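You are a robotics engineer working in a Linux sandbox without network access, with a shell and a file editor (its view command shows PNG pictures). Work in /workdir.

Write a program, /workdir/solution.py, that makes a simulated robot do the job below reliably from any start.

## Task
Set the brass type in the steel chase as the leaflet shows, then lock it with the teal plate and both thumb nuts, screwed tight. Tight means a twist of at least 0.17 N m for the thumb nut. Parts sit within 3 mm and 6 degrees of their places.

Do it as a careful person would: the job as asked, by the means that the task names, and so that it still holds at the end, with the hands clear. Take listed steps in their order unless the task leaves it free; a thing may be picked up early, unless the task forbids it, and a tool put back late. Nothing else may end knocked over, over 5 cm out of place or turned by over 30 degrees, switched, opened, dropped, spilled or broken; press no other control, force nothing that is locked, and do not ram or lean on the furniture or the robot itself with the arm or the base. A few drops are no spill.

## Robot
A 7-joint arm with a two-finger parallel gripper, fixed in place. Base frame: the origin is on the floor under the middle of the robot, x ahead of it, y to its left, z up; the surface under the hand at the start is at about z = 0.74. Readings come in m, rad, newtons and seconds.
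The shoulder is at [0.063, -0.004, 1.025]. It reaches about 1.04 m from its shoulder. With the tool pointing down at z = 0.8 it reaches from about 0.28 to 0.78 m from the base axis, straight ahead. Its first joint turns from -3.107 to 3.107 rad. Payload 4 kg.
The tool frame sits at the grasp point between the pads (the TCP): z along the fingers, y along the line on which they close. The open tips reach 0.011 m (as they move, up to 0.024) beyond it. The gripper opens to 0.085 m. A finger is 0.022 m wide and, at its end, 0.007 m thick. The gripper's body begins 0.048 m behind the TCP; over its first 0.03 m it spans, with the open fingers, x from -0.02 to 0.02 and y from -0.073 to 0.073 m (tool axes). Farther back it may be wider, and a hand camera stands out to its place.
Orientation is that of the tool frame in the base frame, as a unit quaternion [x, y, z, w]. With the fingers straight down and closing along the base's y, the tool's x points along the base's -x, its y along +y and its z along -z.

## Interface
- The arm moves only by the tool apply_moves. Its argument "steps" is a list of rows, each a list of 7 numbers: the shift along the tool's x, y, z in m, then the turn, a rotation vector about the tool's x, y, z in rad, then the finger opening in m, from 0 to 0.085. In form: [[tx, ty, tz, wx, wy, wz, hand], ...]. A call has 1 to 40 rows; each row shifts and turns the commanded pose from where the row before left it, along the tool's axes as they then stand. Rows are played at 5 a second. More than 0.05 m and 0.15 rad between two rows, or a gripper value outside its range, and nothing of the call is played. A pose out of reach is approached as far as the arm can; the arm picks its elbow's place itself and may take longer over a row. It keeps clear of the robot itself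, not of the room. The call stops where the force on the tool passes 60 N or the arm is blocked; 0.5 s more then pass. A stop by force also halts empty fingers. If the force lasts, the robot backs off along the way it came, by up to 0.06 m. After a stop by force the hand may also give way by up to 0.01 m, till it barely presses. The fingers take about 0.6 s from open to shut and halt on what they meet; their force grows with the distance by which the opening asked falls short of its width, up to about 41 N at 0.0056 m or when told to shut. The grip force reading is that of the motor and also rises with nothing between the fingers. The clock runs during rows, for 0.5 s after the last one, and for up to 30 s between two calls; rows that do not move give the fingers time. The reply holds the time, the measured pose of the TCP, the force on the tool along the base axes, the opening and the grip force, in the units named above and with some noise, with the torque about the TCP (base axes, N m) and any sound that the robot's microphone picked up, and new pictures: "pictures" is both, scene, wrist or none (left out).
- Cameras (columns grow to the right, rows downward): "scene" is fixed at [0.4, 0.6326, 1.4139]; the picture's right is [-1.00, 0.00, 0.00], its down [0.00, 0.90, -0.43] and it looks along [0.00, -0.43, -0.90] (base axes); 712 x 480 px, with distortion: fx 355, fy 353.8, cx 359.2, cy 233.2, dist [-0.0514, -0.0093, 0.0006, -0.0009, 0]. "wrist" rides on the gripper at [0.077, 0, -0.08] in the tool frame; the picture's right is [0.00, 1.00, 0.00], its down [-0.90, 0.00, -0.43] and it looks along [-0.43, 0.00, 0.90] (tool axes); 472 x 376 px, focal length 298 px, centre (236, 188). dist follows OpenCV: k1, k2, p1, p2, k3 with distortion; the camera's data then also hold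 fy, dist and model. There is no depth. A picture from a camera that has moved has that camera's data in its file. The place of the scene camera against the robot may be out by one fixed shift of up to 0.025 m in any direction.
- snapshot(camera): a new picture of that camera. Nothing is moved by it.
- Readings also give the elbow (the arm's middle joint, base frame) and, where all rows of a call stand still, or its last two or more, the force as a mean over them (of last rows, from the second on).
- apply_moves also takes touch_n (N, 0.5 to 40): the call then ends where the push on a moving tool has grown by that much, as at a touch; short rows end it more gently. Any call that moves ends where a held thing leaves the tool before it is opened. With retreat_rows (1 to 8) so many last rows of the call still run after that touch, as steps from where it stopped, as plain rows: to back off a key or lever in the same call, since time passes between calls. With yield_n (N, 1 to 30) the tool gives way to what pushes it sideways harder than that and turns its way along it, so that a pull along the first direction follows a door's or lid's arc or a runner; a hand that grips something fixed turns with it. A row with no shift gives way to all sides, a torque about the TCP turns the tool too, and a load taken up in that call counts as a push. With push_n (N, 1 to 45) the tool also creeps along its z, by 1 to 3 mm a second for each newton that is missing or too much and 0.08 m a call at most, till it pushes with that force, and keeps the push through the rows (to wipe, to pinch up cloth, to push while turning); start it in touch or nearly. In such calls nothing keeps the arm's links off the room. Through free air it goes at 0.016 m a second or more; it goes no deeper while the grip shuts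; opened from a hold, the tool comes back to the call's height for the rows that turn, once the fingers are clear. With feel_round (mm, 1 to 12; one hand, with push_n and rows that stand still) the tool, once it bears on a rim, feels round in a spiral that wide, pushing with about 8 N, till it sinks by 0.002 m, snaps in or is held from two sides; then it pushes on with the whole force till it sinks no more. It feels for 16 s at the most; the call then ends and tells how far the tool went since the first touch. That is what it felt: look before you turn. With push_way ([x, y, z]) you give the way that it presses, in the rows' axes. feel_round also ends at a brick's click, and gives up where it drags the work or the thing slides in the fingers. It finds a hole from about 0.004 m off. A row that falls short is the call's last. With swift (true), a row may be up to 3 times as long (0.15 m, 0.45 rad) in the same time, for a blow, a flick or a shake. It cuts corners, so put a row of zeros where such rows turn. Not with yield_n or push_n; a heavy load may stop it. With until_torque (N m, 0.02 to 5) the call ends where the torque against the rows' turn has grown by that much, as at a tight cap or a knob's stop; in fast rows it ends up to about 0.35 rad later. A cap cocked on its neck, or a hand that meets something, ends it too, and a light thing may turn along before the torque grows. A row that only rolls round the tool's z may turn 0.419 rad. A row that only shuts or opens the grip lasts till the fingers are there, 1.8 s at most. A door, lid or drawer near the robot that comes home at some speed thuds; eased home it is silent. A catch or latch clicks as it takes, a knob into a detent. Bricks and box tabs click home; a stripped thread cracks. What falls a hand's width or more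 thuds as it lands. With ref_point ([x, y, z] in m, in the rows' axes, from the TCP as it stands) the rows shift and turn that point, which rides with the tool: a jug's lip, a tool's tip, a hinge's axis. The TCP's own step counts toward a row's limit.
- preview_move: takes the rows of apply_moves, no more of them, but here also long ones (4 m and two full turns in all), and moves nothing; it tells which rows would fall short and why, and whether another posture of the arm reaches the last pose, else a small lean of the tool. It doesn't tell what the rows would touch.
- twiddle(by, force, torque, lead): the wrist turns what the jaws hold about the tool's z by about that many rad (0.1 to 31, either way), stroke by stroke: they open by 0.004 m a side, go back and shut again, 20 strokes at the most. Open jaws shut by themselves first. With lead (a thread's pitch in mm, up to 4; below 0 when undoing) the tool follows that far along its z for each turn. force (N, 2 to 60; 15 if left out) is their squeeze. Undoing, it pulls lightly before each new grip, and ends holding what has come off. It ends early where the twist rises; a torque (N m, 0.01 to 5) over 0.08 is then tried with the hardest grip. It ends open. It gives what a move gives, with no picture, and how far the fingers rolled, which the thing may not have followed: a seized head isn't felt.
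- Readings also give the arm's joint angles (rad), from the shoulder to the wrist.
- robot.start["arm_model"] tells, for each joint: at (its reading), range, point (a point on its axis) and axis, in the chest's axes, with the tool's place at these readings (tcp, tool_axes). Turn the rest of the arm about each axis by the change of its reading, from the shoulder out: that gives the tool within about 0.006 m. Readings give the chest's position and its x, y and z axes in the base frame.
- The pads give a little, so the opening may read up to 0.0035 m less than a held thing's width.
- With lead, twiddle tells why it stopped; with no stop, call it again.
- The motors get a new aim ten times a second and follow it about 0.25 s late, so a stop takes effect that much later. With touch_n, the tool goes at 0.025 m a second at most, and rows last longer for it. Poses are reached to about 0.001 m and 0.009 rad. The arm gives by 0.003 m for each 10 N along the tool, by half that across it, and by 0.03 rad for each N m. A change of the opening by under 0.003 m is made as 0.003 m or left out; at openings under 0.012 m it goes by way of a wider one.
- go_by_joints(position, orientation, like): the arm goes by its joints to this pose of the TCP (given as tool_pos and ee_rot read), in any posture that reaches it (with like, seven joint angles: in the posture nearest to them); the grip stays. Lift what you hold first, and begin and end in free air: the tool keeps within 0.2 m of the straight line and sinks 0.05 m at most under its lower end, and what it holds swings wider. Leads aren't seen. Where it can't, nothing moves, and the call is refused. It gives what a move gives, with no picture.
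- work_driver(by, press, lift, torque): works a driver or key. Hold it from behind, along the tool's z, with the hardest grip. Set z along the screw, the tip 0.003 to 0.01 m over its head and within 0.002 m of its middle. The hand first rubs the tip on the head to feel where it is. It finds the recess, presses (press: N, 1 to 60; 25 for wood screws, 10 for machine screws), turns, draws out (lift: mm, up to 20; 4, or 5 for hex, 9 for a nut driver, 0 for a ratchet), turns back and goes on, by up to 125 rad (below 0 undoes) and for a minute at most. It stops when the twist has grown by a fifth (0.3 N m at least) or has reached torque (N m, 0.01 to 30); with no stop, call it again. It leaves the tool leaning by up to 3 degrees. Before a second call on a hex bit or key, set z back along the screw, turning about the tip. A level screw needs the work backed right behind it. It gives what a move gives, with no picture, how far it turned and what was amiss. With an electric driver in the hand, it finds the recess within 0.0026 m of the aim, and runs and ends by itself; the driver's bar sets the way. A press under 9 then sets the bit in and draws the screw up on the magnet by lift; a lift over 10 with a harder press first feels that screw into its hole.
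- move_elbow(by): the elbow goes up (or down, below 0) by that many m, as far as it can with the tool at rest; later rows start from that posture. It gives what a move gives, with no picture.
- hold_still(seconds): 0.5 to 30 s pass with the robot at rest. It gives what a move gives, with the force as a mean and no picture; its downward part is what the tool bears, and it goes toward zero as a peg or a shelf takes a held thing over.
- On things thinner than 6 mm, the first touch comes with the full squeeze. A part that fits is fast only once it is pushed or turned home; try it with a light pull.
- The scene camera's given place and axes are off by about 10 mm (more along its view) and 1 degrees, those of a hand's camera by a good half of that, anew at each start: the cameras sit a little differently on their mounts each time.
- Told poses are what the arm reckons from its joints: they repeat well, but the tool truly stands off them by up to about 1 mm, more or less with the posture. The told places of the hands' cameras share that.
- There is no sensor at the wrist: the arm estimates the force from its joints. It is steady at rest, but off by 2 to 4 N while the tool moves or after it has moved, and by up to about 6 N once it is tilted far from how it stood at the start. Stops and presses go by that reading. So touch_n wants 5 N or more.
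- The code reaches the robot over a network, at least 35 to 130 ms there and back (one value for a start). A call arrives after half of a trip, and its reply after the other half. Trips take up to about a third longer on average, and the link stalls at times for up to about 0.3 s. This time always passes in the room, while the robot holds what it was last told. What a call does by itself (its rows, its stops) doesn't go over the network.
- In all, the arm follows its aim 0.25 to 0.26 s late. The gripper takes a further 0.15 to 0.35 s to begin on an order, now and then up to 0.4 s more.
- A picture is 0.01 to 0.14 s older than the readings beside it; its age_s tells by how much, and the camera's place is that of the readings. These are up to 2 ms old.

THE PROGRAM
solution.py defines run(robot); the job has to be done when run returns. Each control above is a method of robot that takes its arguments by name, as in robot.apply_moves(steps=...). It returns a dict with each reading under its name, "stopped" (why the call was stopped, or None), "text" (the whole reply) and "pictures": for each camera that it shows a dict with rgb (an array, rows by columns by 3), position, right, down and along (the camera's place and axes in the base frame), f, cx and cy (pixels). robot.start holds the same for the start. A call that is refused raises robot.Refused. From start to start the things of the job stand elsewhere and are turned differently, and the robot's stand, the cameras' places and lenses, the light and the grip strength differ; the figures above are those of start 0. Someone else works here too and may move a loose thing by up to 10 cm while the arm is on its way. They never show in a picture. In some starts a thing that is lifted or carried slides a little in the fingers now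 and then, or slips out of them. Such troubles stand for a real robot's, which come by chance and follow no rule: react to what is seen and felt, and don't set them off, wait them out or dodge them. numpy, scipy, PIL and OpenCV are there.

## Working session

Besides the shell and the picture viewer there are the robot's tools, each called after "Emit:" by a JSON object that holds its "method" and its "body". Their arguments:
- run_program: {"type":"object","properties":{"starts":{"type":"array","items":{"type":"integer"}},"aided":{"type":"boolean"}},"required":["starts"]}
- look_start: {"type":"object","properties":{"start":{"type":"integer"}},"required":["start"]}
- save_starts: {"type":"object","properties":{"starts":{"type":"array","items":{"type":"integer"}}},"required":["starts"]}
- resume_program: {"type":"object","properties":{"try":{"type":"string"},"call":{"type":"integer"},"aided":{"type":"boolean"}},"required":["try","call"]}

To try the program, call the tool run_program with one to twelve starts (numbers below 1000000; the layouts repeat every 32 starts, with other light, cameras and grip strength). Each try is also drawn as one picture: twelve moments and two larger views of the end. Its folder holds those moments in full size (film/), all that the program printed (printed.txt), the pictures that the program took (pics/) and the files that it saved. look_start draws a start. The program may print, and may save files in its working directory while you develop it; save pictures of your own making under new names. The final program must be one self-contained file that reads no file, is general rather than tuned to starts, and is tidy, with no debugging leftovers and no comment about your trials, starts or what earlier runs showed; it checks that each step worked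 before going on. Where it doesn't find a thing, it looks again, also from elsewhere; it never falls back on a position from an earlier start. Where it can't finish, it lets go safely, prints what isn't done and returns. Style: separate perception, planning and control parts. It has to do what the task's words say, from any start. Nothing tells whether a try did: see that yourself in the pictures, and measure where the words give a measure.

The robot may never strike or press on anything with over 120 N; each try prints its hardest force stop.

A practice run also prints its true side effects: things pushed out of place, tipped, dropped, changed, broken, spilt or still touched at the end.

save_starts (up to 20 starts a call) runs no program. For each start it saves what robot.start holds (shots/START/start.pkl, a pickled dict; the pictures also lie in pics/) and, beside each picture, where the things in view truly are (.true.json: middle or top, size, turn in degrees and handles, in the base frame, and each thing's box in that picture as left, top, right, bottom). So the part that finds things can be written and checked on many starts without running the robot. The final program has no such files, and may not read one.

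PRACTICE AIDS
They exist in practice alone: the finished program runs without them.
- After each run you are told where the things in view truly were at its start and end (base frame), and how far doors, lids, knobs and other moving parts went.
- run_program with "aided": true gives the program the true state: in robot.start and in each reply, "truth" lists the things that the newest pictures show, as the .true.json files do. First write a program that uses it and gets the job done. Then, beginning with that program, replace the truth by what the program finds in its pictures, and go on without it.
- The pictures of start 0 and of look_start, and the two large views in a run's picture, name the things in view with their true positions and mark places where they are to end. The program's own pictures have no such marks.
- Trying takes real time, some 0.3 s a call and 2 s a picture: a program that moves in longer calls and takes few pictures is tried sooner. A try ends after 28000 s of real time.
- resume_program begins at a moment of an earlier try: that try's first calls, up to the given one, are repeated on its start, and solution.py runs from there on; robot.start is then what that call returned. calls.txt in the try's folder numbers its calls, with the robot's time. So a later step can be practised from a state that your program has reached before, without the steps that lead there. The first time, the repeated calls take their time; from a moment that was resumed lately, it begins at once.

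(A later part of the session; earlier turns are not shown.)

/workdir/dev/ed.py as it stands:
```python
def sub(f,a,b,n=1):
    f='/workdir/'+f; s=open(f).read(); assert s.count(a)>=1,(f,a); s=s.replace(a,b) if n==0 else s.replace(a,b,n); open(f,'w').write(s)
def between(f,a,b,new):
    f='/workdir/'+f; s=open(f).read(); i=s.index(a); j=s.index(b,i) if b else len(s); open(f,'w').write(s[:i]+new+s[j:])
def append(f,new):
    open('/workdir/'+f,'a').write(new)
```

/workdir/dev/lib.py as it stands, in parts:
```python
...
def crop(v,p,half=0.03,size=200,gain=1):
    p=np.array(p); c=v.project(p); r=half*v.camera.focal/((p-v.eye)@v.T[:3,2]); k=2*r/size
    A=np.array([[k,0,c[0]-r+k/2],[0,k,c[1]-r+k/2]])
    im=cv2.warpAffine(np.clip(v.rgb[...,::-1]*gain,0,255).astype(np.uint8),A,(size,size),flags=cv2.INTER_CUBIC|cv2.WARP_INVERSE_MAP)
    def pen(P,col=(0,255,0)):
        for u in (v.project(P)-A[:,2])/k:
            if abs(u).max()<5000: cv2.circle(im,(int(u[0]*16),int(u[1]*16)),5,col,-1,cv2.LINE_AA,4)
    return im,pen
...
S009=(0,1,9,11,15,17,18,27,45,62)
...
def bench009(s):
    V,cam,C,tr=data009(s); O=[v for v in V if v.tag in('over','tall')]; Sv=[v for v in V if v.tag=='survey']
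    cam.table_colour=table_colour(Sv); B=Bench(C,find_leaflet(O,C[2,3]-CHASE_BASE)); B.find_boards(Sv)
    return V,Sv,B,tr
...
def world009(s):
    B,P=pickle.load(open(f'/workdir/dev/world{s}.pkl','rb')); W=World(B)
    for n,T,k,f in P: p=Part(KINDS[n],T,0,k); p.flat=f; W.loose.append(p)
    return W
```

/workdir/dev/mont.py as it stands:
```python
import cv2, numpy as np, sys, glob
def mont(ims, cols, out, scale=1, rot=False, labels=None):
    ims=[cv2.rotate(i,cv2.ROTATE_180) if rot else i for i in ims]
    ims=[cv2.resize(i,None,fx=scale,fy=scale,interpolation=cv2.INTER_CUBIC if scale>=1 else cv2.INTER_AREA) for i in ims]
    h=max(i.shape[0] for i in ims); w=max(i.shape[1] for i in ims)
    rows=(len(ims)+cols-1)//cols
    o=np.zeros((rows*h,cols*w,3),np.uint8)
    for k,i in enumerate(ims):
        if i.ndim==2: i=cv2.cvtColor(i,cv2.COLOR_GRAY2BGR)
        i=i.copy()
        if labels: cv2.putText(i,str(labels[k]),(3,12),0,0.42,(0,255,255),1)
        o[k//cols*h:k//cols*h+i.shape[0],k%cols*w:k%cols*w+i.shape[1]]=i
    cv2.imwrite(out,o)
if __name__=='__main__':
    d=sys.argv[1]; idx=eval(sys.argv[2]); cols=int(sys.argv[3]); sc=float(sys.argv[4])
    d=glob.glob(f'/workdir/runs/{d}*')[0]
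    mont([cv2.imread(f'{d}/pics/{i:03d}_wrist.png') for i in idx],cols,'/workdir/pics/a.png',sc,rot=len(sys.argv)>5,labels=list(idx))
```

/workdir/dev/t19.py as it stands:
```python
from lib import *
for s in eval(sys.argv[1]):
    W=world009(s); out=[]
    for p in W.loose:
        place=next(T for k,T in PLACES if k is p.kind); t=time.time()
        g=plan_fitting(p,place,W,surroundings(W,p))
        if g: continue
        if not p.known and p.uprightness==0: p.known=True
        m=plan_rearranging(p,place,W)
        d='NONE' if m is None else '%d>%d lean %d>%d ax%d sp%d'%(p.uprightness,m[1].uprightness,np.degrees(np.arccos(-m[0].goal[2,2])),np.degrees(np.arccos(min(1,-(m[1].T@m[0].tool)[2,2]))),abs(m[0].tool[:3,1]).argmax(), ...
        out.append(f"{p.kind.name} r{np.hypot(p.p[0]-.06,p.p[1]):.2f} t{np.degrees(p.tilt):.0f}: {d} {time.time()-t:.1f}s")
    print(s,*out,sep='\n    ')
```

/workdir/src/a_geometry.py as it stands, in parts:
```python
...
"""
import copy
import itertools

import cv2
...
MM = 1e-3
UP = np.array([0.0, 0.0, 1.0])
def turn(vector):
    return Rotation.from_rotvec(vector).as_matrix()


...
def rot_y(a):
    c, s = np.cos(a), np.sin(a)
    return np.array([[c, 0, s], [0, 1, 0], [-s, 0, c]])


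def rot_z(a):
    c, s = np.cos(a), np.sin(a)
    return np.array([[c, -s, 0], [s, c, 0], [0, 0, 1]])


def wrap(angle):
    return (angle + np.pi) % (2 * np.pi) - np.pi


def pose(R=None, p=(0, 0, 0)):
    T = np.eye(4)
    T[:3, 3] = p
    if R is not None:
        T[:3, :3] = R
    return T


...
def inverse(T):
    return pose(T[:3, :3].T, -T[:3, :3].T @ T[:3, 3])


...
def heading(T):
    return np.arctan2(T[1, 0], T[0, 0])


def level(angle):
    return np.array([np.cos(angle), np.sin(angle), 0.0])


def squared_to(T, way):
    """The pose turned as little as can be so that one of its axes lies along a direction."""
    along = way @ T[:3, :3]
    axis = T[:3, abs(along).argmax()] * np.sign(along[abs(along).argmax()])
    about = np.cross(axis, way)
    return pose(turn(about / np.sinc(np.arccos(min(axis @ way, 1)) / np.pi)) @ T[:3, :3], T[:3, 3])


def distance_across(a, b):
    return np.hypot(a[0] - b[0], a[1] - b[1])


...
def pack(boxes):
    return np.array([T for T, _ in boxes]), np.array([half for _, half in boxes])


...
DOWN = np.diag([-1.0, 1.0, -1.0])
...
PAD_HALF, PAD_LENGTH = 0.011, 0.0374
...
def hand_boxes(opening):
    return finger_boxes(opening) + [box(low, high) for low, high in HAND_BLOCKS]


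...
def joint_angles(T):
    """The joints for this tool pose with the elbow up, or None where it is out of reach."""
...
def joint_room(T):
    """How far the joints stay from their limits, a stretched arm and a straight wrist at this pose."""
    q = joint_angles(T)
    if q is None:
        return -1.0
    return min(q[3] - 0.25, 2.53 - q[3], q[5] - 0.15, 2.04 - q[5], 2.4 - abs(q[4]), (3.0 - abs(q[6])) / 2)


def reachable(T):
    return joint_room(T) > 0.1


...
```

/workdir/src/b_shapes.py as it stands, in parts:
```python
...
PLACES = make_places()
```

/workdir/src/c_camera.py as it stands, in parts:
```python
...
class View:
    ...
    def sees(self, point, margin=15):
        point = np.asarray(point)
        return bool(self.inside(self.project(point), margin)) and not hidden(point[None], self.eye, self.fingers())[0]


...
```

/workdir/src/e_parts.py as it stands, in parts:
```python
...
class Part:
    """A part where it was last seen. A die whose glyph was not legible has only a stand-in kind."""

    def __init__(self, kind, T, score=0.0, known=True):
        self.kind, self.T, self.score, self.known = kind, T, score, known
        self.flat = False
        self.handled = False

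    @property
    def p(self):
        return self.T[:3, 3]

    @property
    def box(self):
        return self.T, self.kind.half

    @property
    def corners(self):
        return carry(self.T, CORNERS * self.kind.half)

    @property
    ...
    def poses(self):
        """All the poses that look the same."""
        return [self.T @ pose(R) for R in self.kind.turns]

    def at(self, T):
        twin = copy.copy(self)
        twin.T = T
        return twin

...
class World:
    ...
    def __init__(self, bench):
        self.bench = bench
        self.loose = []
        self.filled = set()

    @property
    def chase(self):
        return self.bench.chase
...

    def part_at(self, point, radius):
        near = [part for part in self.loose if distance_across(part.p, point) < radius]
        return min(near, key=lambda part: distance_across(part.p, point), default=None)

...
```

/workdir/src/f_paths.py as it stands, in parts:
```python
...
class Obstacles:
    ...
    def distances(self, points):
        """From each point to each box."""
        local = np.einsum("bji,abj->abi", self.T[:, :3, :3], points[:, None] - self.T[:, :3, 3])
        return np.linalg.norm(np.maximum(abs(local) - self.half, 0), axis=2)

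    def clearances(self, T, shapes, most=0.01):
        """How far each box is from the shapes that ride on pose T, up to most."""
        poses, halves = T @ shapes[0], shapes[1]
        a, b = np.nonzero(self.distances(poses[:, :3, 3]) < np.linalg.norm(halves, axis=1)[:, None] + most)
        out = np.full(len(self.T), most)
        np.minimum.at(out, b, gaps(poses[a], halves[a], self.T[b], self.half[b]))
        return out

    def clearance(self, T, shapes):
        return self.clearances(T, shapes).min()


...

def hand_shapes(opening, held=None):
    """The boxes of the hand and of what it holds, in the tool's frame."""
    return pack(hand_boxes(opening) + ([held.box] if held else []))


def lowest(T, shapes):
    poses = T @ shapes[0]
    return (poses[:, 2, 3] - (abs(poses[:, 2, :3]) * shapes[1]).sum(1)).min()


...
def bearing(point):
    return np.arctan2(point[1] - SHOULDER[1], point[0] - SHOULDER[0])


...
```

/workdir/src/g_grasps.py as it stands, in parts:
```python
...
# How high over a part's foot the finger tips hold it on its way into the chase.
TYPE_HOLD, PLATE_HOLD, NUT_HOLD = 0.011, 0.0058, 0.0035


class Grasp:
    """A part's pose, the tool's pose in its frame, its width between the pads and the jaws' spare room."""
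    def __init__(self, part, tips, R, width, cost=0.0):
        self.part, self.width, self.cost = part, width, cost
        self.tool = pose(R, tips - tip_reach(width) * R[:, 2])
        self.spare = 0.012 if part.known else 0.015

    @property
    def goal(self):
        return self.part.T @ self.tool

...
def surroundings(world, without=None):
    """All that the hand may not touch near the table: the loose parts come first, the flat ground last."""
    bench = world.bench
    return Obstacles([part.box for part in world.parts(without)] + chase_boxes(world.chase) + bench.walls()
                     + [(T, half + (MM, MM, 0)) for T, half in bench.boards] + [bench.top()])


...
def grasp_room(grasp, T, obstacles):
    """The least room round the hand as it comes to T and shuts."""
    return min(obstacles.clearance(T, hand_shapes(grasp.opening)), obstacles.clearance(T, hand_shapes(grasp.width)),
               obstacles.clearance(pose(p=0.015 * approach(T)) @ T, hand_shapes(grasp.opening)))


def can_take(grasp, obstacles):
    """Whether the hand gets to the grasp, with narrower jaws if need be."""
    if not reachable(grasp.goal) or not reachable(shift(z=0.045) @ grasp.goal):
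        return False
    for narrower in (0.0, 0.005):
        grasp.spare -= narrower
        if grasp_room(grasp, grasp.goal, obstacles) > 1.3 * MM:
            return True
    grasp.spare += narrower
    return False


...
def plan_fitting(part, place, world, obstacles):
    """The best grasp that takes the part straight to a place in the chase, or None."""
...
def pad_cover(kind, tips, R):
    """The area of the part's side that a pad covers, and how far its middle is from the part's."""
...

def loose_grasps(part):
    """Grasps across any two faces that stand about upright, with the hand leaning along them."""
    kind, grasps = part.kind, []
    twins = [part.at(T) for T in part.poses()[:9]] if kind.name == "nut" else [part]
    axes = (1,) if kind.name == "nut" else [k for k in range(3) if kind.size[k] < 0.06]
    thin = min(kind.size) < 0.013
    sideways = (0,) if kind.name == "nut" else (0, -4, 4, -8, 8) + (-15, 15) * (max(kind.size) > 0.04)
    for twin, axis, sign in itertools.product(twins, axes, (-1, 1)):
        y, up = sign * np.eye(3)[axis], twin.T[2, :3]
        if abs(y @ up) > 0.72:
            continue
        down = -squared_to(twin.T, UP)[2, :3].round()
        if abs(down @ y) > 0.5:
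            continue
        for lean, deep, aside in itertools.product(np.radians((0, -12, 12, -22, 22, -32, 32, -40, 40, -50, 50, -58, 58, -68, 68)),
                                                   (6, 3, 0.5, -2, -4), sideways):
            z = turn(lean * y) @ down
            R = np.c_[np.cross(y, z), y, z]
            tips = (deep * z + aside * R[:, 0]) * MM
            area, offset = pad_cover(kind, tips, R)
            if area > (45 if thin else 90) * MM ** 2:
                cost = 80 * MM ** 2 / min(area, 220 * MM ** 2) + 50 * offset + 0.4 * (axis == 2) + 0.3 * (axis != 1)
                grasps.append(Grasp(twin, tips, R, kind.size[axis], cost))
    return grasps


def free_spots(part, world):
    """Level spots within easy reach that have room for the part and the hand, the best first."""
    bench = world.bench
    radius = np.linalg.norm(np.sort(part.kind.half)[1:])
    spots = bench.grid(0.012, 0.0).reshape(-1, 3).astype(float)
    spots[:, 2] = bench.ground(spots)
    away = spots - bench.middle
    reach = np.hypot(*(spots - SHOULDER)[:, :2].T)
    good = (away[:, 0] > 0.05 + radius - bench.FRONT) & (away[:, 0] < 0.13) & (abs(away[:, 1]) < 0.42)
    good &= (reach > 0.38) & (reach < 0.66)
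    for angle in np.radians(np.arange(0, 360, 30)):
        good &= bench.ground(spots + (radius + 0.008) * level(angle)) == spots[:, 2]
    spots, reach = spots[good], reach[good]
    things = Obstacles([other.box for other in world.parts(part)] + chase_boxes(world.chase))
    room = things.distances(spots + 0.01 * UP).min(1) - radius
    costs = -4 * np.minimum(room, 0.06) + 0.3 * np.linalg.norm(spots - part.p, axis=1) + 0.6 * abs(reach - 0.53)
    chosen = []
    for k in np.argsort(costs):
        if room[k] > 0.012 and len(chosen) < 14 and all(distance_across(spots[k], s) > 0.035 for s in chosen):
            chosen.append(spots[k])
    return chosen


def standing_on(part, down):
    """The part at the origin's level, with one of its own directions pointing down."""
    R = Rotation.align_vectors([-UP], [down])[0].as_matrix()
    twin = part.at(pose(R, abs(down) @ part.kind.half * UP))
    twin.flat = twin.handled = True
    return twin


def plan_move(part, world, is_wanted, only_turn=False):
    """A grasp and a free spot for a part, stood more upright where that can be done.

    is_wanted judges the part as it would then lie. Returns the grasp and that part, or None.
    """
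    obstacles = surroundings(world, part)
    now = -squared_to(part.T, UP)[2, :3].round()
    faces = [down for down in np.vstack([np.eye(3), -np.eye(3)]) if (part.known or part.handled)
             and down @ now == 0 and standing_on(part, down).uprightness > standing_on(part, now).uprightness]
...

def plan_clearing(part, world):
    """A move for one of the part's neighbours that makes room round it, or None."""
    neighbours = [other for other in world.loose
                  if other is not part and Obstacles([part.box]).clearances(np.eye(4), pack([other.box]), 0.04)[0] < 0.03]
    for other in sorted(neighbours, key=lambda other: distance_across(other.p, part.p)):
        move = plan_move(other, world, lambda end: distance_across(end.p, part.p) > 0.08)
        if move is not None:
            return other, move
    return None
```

```bash
cd /workdir/dev; python3 - <<'E'
from ed import *
sub('src/g_grasps.py',"(-15, 15) * (max(kind.size) > 0.04)","(-15, 15) * bool(max(kind.size) > 0.04)")
E
(timeout 500 python3 t19.py 0,1,9,11,15 > o1.txt 2>&1 &) ; timeout 500 python3 t19.py 17,18,27,45,62 > o2.txt 2>&1; sleep 5; cat o1.txt o2.txt
```

```text
0
    plate r0.73 t3: 1>1 lean 9>12 ax0 sp12 0.2s
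    K r0.54 t180: -1>-1 lean 0>0 ax0 sp15 0.4s
    nut r0.72 t28: NONE 0.2s
    leaf r0.72 t0: 1>1 lean 11>12 ax1 sp12 0.2s
    K r0.56 t180: -1>-1 lean 0>0 ax1 sp9 0.4s
    star r0.60 t26: 1>1 lean 14>12 ax1 sp12 0.3s
    K r0.74 t0: 1>1 lean 11>12 ax1 sp12 0.2s
    nut r0.60 t21: 1>1 lean 8>12 ax1 sp12 0.3s
1
    K r0.67 t180: -1>-1 lean 0>0 ax0 sp15 0.3s
    K r0.79 t90: 0>0 lean 21>21 ax2 sp12 0.6s
    O r0.72 t0: 1>1 lean 12>12 ax1 sp12 0.2s
    nut r0.83 t0: NONE 0.2s
    leaf r0.73 t0: 1>1 lean 12>12 ax1 sp12 0.2s
    heart r0.77 t22: 1>1 lean 18>39 ax0 sp12 0.2s
9
    plate r0.81 t0: NONE 0.2s
    K r0.68 t180: -1>-1 lean 0>0 ax0 sp15 0.4s
    K r0.71 t90: 0>0 lean 0>0 ax0 sp12 1.0s
    K r0.51 t180: -1>-1 lean 0>0 ax1 sp15 0.3s
    K r0.71 t0: 1>1 lean 0>0 ax0 sp12 0.3s
    A r0.68 t17: 1>1 lean 12>12 ax0 sp12 0.2s
11
    K r0.47 t180: -1>-1 lean 0>0 ax0 sp15 0.4s
    spacer r0.43 t20: 1>1 lean 19>0 ax1 sp7 0.3s
    border r0.49 t15: 1>1 lean 15>0 ax1 sp12 0.4s
    nut r0.74 t20: NONE 0.2s
    O r0.68 t13: 1>1 lean 6>12 ax1 sp12 0.2s
    nut r0.75 t0: NONE 0.2s
15
    plate r0.74 t3: NONE 0.1s
    O r0.73 t0: 1>1 lean 11>12 ax1 sp12 0.3s
    nut r0.71 t0: NONE 0.3s
    H r0.52 t17: 1>1 lean 12>12 ax1 sp12 0.3s
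    heart r0.74 t0: 1>1 lean 11>12 ax1 sp12 0.2s
    N r0.84 t0: 1>1 lean 39>39 ax0 sp12 0.2s
/workdir/src/g_grasps.py:184: RuntimeWarning: invalid value encountered in arccos
  lean = np.arccos(-T[2, 2]) ** 2 + np.arccos(-grasp.goal[2, 2]) ** 2
```

```bash
cd /workdir/dev; cat o2.txt; echo ---; timeout 500 python3 t19.py 17,18,27,45,62 2>&1 | tail -60
```

```text
/workdir/src/g_grasps.py:184: RuntimeWarning: invalid value encountered in arccos
  lean = np.arccos(-T[2, 2]) ** 2 + np.arccos(-grasp.goal[2, 2]) ** 2
---
/workdir/src/g_grasps.py:184: RuntimeWarning: invalid value encountered in arccos
  lean = np.arccos(-T[2, 2]) ** 2 + np.arccos(-grasp.goal[2, 2]) ** 2
```

```bash
cd /workdir/dev; time python3 -u t19.py 17, 2>&1 | tail -20; echo rc $?; python3 - <<'E'
from lib import *
for s in S009:
    W=world009(s); print(s,len(W.loose),[ (p.kind.name,p.known) for p in W.loose][:5])
E
```

```text
17
    K r0.45 t180: -1>-1 lean 0>0 ax0 sp15 0.7s
    border r0.57 t13: 1>1 lean 13>0 ax1 sp12 0.4s
    U r0.45 t12: 1>1 lean 7>12 ax1 sp12 0.3s
    A r0.66 t15: 1>1 lean 14>0 ax1 sp12 0.3s
    N r0.64 t24: 1>1 lean 11>12 ax1 sp12 0.3s
    nut r0.75 t0: 1>1 lean 11>12 ax1 sp12 0.2s
rc 0
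0 20 [('plate', True), ('spacer', True), ('K', False), ('spacer', True), ('spacer', True)]
1 20 [('plate', True), ('spacer', True), ('K', False), ('spacer', True), ('K', False)]
9 20 [('plate', True), ('spacer', True), ('K', False), ('spacer', True), ('spacer', True)]
11 21 [('plate', True), ('spacer', True), ('spacer', True), ('spacer', True), ('K', False)]
15 20 [('plate', True), ('spacer', True), ('spacer', True), ('spacer', True), ('spacer', True)]
17 20 [('plate', True), ('spacer', True), ('K', False), ('spacer', True), ('spacer', True)]
18 20 [('plate', True), ('K', False), ('spacer', True), ('spacer', True), ('border', True)]
27 20 [('plate', True), ('spacer', True), ('spacer', True), ('spacer', True), ('U', True)]
45 20 [('plate', True), ('border', False), ('spacer', True), ('spacer', True), ('spacer', True)]
62 20 [('plate', True), ('spacer', True), ('spacer', True), ('spacer', True), ('spacer', True)]
real	0m3.236s
user	0m3.238s
sys	0m0.087s
```

```bash
cd /workdir/dev; time timeout 100 python3 -u -X faulthandler t19.py 18,27,45,62 2>&1 | tail -50; echo rc $?
```

```text
18
    K r0.36 t90: 0>0 lean 0>0 ax1 sp12 2.0s
    border r0.60 t8: 1>1 lean 7>0 ax1 sp12 0.6s
/workdir/src/g_grasps.py:184: RuntimeWarning: invalid value encountered in arccos
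  lean = np.arccos(-T[2, 2]) ** 2 + np.arccos(-grasp.goal[2, 2]) ** 2
27
    spacer r0.45 t0: 1>1 lean 0>0 ax1 sp7 0.6s
    U r0.52 t27: 1>1 lean 29>12 ax1 sp7 0.4s
    O r0.72 t0: 1>1 lean 11>12 ax0 sp12 0.5s
    border r0.65 t0: 1>1 lean 11>12 ax0 sp12 0.5s
    nut r0.56 t34: 1>1 lean 22>12 ax1 sp12 0.3s
    heart r0.77 t0: 1>1 lean 11>12 ax0 sp12 0.2s
    Y r0.74 t0: 1>1 lean 12>12 ax1 sp12 0.2s
    A r0.79 t0: 1>1 lean 21>21 ax0 sp7 0.2s
45
    plate r0.53 t4: NONE 0.2s
    border r0.57 t180: -1>-1 lean 0>0 ax1 sp9 0.4s
    K r0.71 t180: -1>-1 lean 0>0 ax1 sp15 0.3s
    K r0.73 t90: 0>0 lean 12>12 ax0 sp12 0.7s
    nut r0.67 t30: NONE 0.2s
    nut r0.79 t0: NONE 0.2s
    leaf r0.74 t0: 1>1 lean 11>12 ax1 sp12 0.3s
rc 0
real	1m40.008s
user	1m40.016s
sys	0m0.168s
```

```bash
cd /workdir/dev; python3 - <<'E'
from ed import *
between('src/g_grasps.py','def loose_grasps(part):','def free_spots',r'''def underside(part):
    """The one of the part's own directions that points down."""
    return -squared_to(part.T, UP)[2, :3].round()


def loose_grasps(part):
    """Grasps across any two faces that stand about upright, with the hand leaning along them."""
    kind, down, grasps = part.kind, underside(part), []
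    twins = [part.at(T) for T in part.poses()[:9]] if kind.name == "nut" else [part]
    axes = [k for k in ((1,) if kind.name == "nut" else range(3)) if kind.size[k] < 0.06 and down[k] == 0]
    least_area = (40 if min(kind.size) < 0.013 else 90) * MM ** 2
    asides = [a for a in np.array((0, -4, 4, -8, 8, -15, 15, -28, 28)) * MM if abs(a) < 0.009 + max(kind.size) / 6]
    for axis, sign, lean, aside in itertools.product(axes, (-1, 1), LEANS, asides):
        y = sign * np.eye(3)[axis]
        z = turn(lean * y) @ down
        R = np.c_[np.cross(y, z), y, z]
        drop = R[:, 0] @ down
        deepest = (abs(down) @ kind.half - 2.3 * MM - PAD_HALF * abs(drop) - aside * drop) / np.cos(lean)
        for deep in np.unique(np.minimum(np.array((6, 3, 0.5, -2, -4)) * MM, deepest)):
            tips = deep * z + aside * R[:, 0]
            area, offset = pad_cover(kind, tips, R)
            if area > least_area:
                cost = 80 * MM ** 2 / min(area, 220 * MM ** 2) + 50 * offset + 0.4 * (axis == 2) + 0.3 * (axis != 1)
                grasps += [Grasp(twin, tips, R, kind.size[axis], cost) for twin in twins]
    return grasps


''')
between('src/g_grasps.py','def plan_move(','def plan_clearing',r'''def carrying_options(part, downs):
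    """Costs, grasps and the ways in which these could stand the part down again, the handiest first."""
    options = []
    rests = [standing_on(part, down) for down in downs]
    for grasp, rest in itertools.product(loose_grasps(part), rests):
        T = rest.T @ grasp.tool
        floor = lowest(T, hand_shapes(grasp.width)) if abs(T[2, 1]) < 0.1 else 0.0
        if floor > 1.5 * MM:
            leans = np.arccos(np.minimum([-T[2, 2], -grasp.goal[2, 2]], 1))
            options.append((grasp.cost + leans @ leans - 200 * min(floor, 3 * MM), grasp, rest))
    return sorted(options, key=lambda option: option[0])


def better_sides(part):
    """The sides, a quarter turn away, on which the part would stand more upright."""
    return [down for down in np.vstack([np.eye(3), -np.eye(3)])
            if down @ underside(part) == 0 and standing_on(part, down).uprightness > part.uprightness]


def plan_landing(grasp, rest, spots, obstacles, is_wanted):
    """The part as it lies when this grasp has stood it on one of the spots, or None."""
    def ease(end):
        T = end.T @ grasp.tool
        return min(joint_room(T), 0.5) - 0.1 * abs(joint_angles(T)[6])

    for spot in spots:
        ends = [rest.at(pose(rot_z(yaw), spot) @ rest.T) for yaw in np.radians(np.arange(0, 360, 20))]
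        ends = [end for end in ends if joint_room(end.T @ grasp.tool) > 0.15]
        for end in sorted(ends, key=ease, reverse=True)[:9]:
            if grasp_room(grasp, end.T @ grasp.tool, obstacles) > LEAST_ROOM and is_wanted(end):
                return end
    return None


def plan_move(part, world, is_wanted):
    """A grasp and a free spot for a part, stood more upright where that can be done.

    is_wanted judges the part as it would then lie. Returns the grasp and that part, or None.
    """
    obstacles, spots = surroundings(world, part), free_spots(part, world)
    for downs in (better_sides(part) if part.known or part.handled else [], [underside(part)]):
        options = [(cost + world.setbacks_near(grasp.goal) - 3 * min(joint_room(grasp.goal), 0.25), grasp, rest)
                   for cost, grasp, rest in carrying_options(part, downs) if reachable(grasp.goal)]
        options.sort(key=lambda option: option[0])
        takeable = ((grasp, rest) for _, grasp, rest in options if can_take(grasp, obstacles))
        for grasp, rest in itertools.islice(takeable, 8):
            end = plan_landing(grasp, rest, spots, obstacles, is_wanted)
            if end is not None:
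                return grasp, end
    return None


def plan_rearranging(part, place, world):
    """A move that brings a part nearer to the state in which it can go into its place, or None."""
    obstacles, turning = surroundings(world, part), {}

    def is_wanted(end):
        if end.uprightness == 1:
            return not end.known or plan_fitting(end, place, world, obstacles) is not None
        side = tuple(underside(end))
        if side not in turning:
            turning[side] = [grasp for _, grasp, _ in carrying_options(end, better_sides(end))[:40]]
        grasps = (grasp.on(end) for grasp in turning[side] if joint_room(end.T @ grasp.tool) > 0.2)
        return any(can_take(grasp, obstacles) for grasp in itertools.islice(grasps, 6))

    return plan_move(part, world, is_wanted)


def plan_dragging(plate, world):
    """For a plate too far out to be gripped: how to press on it, and where to slide it. Or None."""
    obstacles = surroundings(world, plate)
    grasps = sorted(loose_grasps(plate), key=lambda grasp: grasp.cost)[:120]
    presses = []
    for lean, side in itertools.product(np.radians((12, -12, 22, -22, 32, -32)), (0, np.pi)):
        R = rot_z(side) @ rot_y(lean) @ DOWN
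        presses.append(Grasp(plate, plate.kind.half * UP - np.sign(-R[2, 0]) * PAD_HALF * R[:, 0], R, 0.05))
    body = pack([(np.eye(4), plate.kind.half - MM)])
    touching = obstacles.clearances(plate.T, body) < 0
    spins = np.radians((0, -20, 20, -40, 40))
    slides = sorted(itertools.product((0.02, 0.04, 0.07, 0.1, 0.13), spins, (0, -0.5, 0.5, -1, 1)),
                    key=lambda slide: slide[0] + 0.06 * abs(slide[1]) + 0.01 * abs(slide[2]))
    for distance, spin, aside in slides:
        way = -distance * level(bearing(plate.p) + aside)
        path = [pose(rot_z(spin * t) @ plate.T[:3, :3], plate.p + way * t) for t in np.linspace(0, 1, 6)]
        if any((obstacles.clearances(T, body)[~touching] < 0).any() for T in path):
            continue
        end = plate.at(path[-1])
        if not any(joint_room(end.T @ grasp.tool) > 0.25 for grasp in grasps):
            continue
        for press in presses:
            if can_take(press, obstacles) and all(
                    reachable(T @ press.tool) and obstacles.clearance(T @ press.tool, hand_shapes(press.opening)) > 0
                    for T in path):
                return press, end
    return None


''')
sub('src/g_grasps.py','''TYPE_HOLD, PLATE_HOLD, NUT_HOLD = 0.011, 0.0058, 0.0035
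''','''TYPE_HOLD, PLATE_HOLD, NUT_HOLD = 0.011, 0.0058, 0.0035
LEANS = np.radians((0, -12, 12, -22, 22, -32, 32, -40, 40, -50, 50, -58, 58, -68, 68))
LEAST_ROOM = 1.3 * MM
''')
sub('src/g_grasps.py','''    @property
    def held(self):
        """The part in the tool's frame."""
        return self.part.at(inverse(self.tool))
''','''    def on(self, part):
        """The same grasp on the part where it lies elsewhere."""
        twin = copy.copy(self)
        twin.part = part
        return twin
''')
sub('src/g_grasps.py','''    for narrower in (0.0, 0.005):
        grasp.spare -= narrower
        if grasp_room(grasp, grasp.goal, obstacles) > 1.3 * MM:
            return True
    grasp.spare += narrower
    return False
''','''    for spare in (0.012, 0.007) if grasp.part.known else (0.015, 0.010):
        grasp.spare = spare
        if grasp_room(grasp, grasp.goal, obstacles) > LEAST_ROOM:
            return True
    return False
''')
sub('src/g_grasps.py',"        self.spare = 0.012 if part.known else 0.015\n","        self.spare = 0.012\n")
sub('src/g_grasps.py',"len(chosen) < 14","len(chosen) < 10")
sub('src/f_paths.py','''def hand_shapes(opening, held=None):
    """The boxes of the hand and of what it holds, in the tool's frame."""
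    return pack(hand_boxes(opening) + ([held.box] if held else []))
''','''@functools.lru_cache(maxsize=64)
def hand_shapes(opening, held=None):
    """The boxes of the hand and of what it holds, in the tool's frame."""
    return pack(hand_boxes(opening) + ([held.box] if held else []))
''')
sub('src/a_geometry.py','import copy\n','import copy\nimport functools\n')
sub('src/e_parts.py','''        self.filled = set()

''','''        self.filled = set()
        self.setbacks = []

''')
sub('src/e_parts.py','''    def part_at(self, point, radius):''','''    def setbacks_near(self, T):
        """How often a grasp at about this tool pose has failed."""
        return sum(np.linalg.norm(T[:3, 3] - failed[:3, 3]) < 0.012 and np.trace(T[:3, :3].T @ failed[:3, :3]) > 2.9
                   for failed in self.setbacks)

    def part_at(self, point, radius):''')
E
cat > t19.py <<'E'
from lib import *
for s in eval(sys.argv[1]):
    W0=world009(s); out=[]
    for p in W0.loose:
        W=copy.copy(W0)
        if p.kind.name in('plate','nut'): W.loose=[q for q in W0.loose if q.kind.name in('nut',p.kind.name)]; W.filled=set(range(17))
        place=next(T for k,T in PLACES if k is p.kind); t=time.time()
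        g=plan_fitting(p,place,W,surroundings(W,p))
        if g: continue
        if not p.known and p.uprightness==0: p.known=True
        d=''; q=p
        for it in range(4):
            m=plan_rearranging(q,place,W)
            if m is None and p.kind.name=='plate':
                m=plan_dragging(q,W); d+='DRAG '
                if m: d+='%.0fmm %.0fdeg '%(1000*distance_across(q.p,m[1].p),np.degrees(wrap(heading(m[1].T)-heading(q.T))))
            d+='NONE' if m is None else '[%d>%d lean %d>%d ax%d sp%d] '%(q.uprightness,m[1].uprightness,np.degrees(np.arccos(min(1,-m[0].goal[2,2]))),np.degrees(np.arccos(min(1,-(m[1].T@m[0].tool)[2,2]))),abs(m[0].tool[:3,1]).argmax(),m[0].spare*1000)
            if m is None: break
            W=copy.copy(W); W.loose=[o for o in W.loose if o is not q]+[m[1]]; q=m[1]
            if q.uprightness==1 and (not q.known or plan_fitting(q,place,W,surroundings(W,q))): break
        if 'NONE' in d or len(d)>32 or time.time()-t>1.5 or p.kind.name in('plate','nut'): out.append(f"{p.kind.name} r{np.hypot(p.p[0]-.06,p.p[1]):.2f} t{np.degrees(p.tilt):.0f}: {d} {time.time()-t:.1f}s")
    print(s,*out,sep='\n    ',flush=True)
E
(timeout 100 python3 t19.py 0,1,9,11,15 > o1.txt 2>&1 &) ; timeout 100 python3 t19.py 17,18,27,45,62 > o2.txt 2>&1; sleep 5; cat o1.txt o2.txt
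```

```text
0
    plate r0.73 t3: [1>1 lean 9>12 ax0 sp12]  0.1s
    K r0.54 t180: [-1>-1 lean 0>0 ax0 sp15] [-1>0 lean 40>50 ax1 sp15] [0>1 lean 39>50 ax1 sp10]  0.7s
    nut r0.72 t28: [1>1 lean 4>31 ax1 sp12]  0.2s
    K r0.56 t180: [-1>-1 lean 0>0 ax1 sp10] [-1>0 lean 31>58 ax1 sp15] [0>1 lean 31>58 ax1 sp15]  0.7s
    nut r0.60 t21: [1>1 lean 20>0 ax1 sp12]  0.2s
1
    K r0.67 t180: [-1>-1 lean 0>0 ax0 sp15] [-1>0 lean 58>32 ax1 sp15] [0>1 lean 39>50 ax1 sp15]  0.7s
    K r0.79 t90: [0>0 lean 21>21 ax2 sp12] [0>1 lean 31>58 ax0 sp12]  0.4s
    nut r0.83 t0: [1>1 lean 21>21 ax1 sp12]  0.2s
9
    plate r0.81 t0: [1>1 lean 21>21 ax0 sp12]  0.1s
    K r0.68 t180: [-1>-1 lean 0>0 ax0 sp15] [-1>0 lean 58>32 ax1 sp15] [0>1 lean 39>50 ax1 sp15]  0.8s
    K r0.71 t90: [0>0 lean 0>0 ax0 sp12] [0>1 lean 21>68 ax0 sp12]  0.5s
    K r0.51 t180: [-1>-1 lean 0>0 ax1 sp15] [-1>0 lean 50>40 ax0 sp15] [0>1 lean 49>40 ax0 sp15]  0.7s
11
    K r0.47 t180: [-1>-1 lean 0>0 ax0 sp15] [-1>0 lean 39>50 ax1 sp15] [0>1 lean 39>50 ax1 sp15]  0.9s
    nut r0.74 t20: [1>1 lean 9>21 ax1 sp12]  0.2s
    nut r0.75 t0: NONE 0.4s
15
    plate r0.74 t3: [1>1 lean 8>12 ax0 sp12]  0.1s
    nut r0.71 t0: [1>1 lean 0>0 ax1 sp12]  0.2s
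17
    K r0.45 t180: [-1>-1 lean 0>0 ax0 sp15] [-1>0 lean 39>50 ax1 sp15] [0>1 lean 39>50 ax1 sp15]  0.7s
    nut r0.75 t0: [1>1 lean 11>12 ax1 sp12]  0.2s
18
    K r0.36 t90: [0>0 lean 0>0 ax1 sp12] [0>1 lean 31>58 ax1 sp12]  0.4s
27
    nut r0.56 t34: [1>1 lean 22>12 ax1 sp12]  0.3s
45
    plate r0.53 t4: [1>1 lean 4>0 ax0 sp12]  0.1s
    border r0.57 t180: [-1>-1 lean 0>0 ax1 sp10] [-1>0 lean 40>50 ax1 sp15] [0>1 lean 39>50 ax1 sp15]  1.0s
    K r0.71 t180: [-1>-1 lean 0>0 ax1 sp15] [-1>0 lean 50>40 ax0 sp15] [0>1 lean 31>58 ax0 sp15]  0.7s
    K r0.73 t90: [0>0 lean 12>12 ax0 sp12] [0>1 lean 39>50 ax0 sp12]  0.4s
    nut r0.67 t30: [1>1 lean 8>21 ax1 sp12]  0.2s
    nut r0.79 t0: [1>1 lean 21>21 ax1 sp12]  0.2s
62
    nut r0.68 t27: [1>1 lean 6>21 ax1 sp12]  0.2s
    nut r0.78 t0: [1>1 lean 12>12 ax1 sp12]  0.2s
```

```bash
cd /workdir/dev; cat > t20.py <<'E'
from lib import *
W=world009(11); W.loose=[q for q in W.loose if q.kind.name=='nut']
for p in W.loose: print(p.p,np.degrees(p.tilt),p.flat)
p=[q for q in W.loose if q.flat][0]; ob=surroundings(W,p)
print('leaflet',W.bench.leaflet[0][0][:3,3],W.bench.leaflet[0][1], W.bench.middle)
print(np.sort(ob.distances(p.p[None])[0])[:4], np.argsort(ob.distances(p.p[None])[0])[:4],len(ob.T))
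O=[o for o in carrying_options(p,[underside(p)]) if reachable(o[1].goal)]
print(len(O))
best=sorted(((grasp_room(g,g.goal,ob),np.degrees(np.arccos(-g.goal[2,2])),ob.clearances(g.goal,hand_shapes(g.opening)).argmin(),joint_room(g.goal)) for _,g,_ in O),reverse=True)[:8]
for b in best: print(np.round(b,4))
V,Sv,B,tr=bench009(11)
v=min(V,key=lambda v:np.linalg.norm(v.eye-p.p)+(0 if v.sees(p.p) else 9)); im,pen=crop(v,p.p,.09,400); cv2.imwrite('/workdir/pics/a.png',im)
E
python3 t20.py
```

```text
[ 0.712 -0.357  0.765] 19.88401011556975 False
[ 0.705 -0.241  0.745] 8.537736462515939e-07 True
[ 0.717 -0.355  0.745] 1.4787793334710982e-06 True
leaflet [0.838 0.082 0.879] [0.236 0.165 0.006] [0.562 0.019 0.751]
[0.006 0.05  0.086 0.102] [15 13 12  1] 16
633
[ 0.005  0.    15.     0.419]
[ 0.005  0.    15.     0.419]
[ 0.005  0.    15.     0.441]
[ 0.005  0.    15.     0.441]
[ 0.005  0.    15.     0.437]
[ 0.005  0.    15.     0.437]
[ 0.005  0.    15.     0.402]
[ 0.005  0.    15.     0.269]
```

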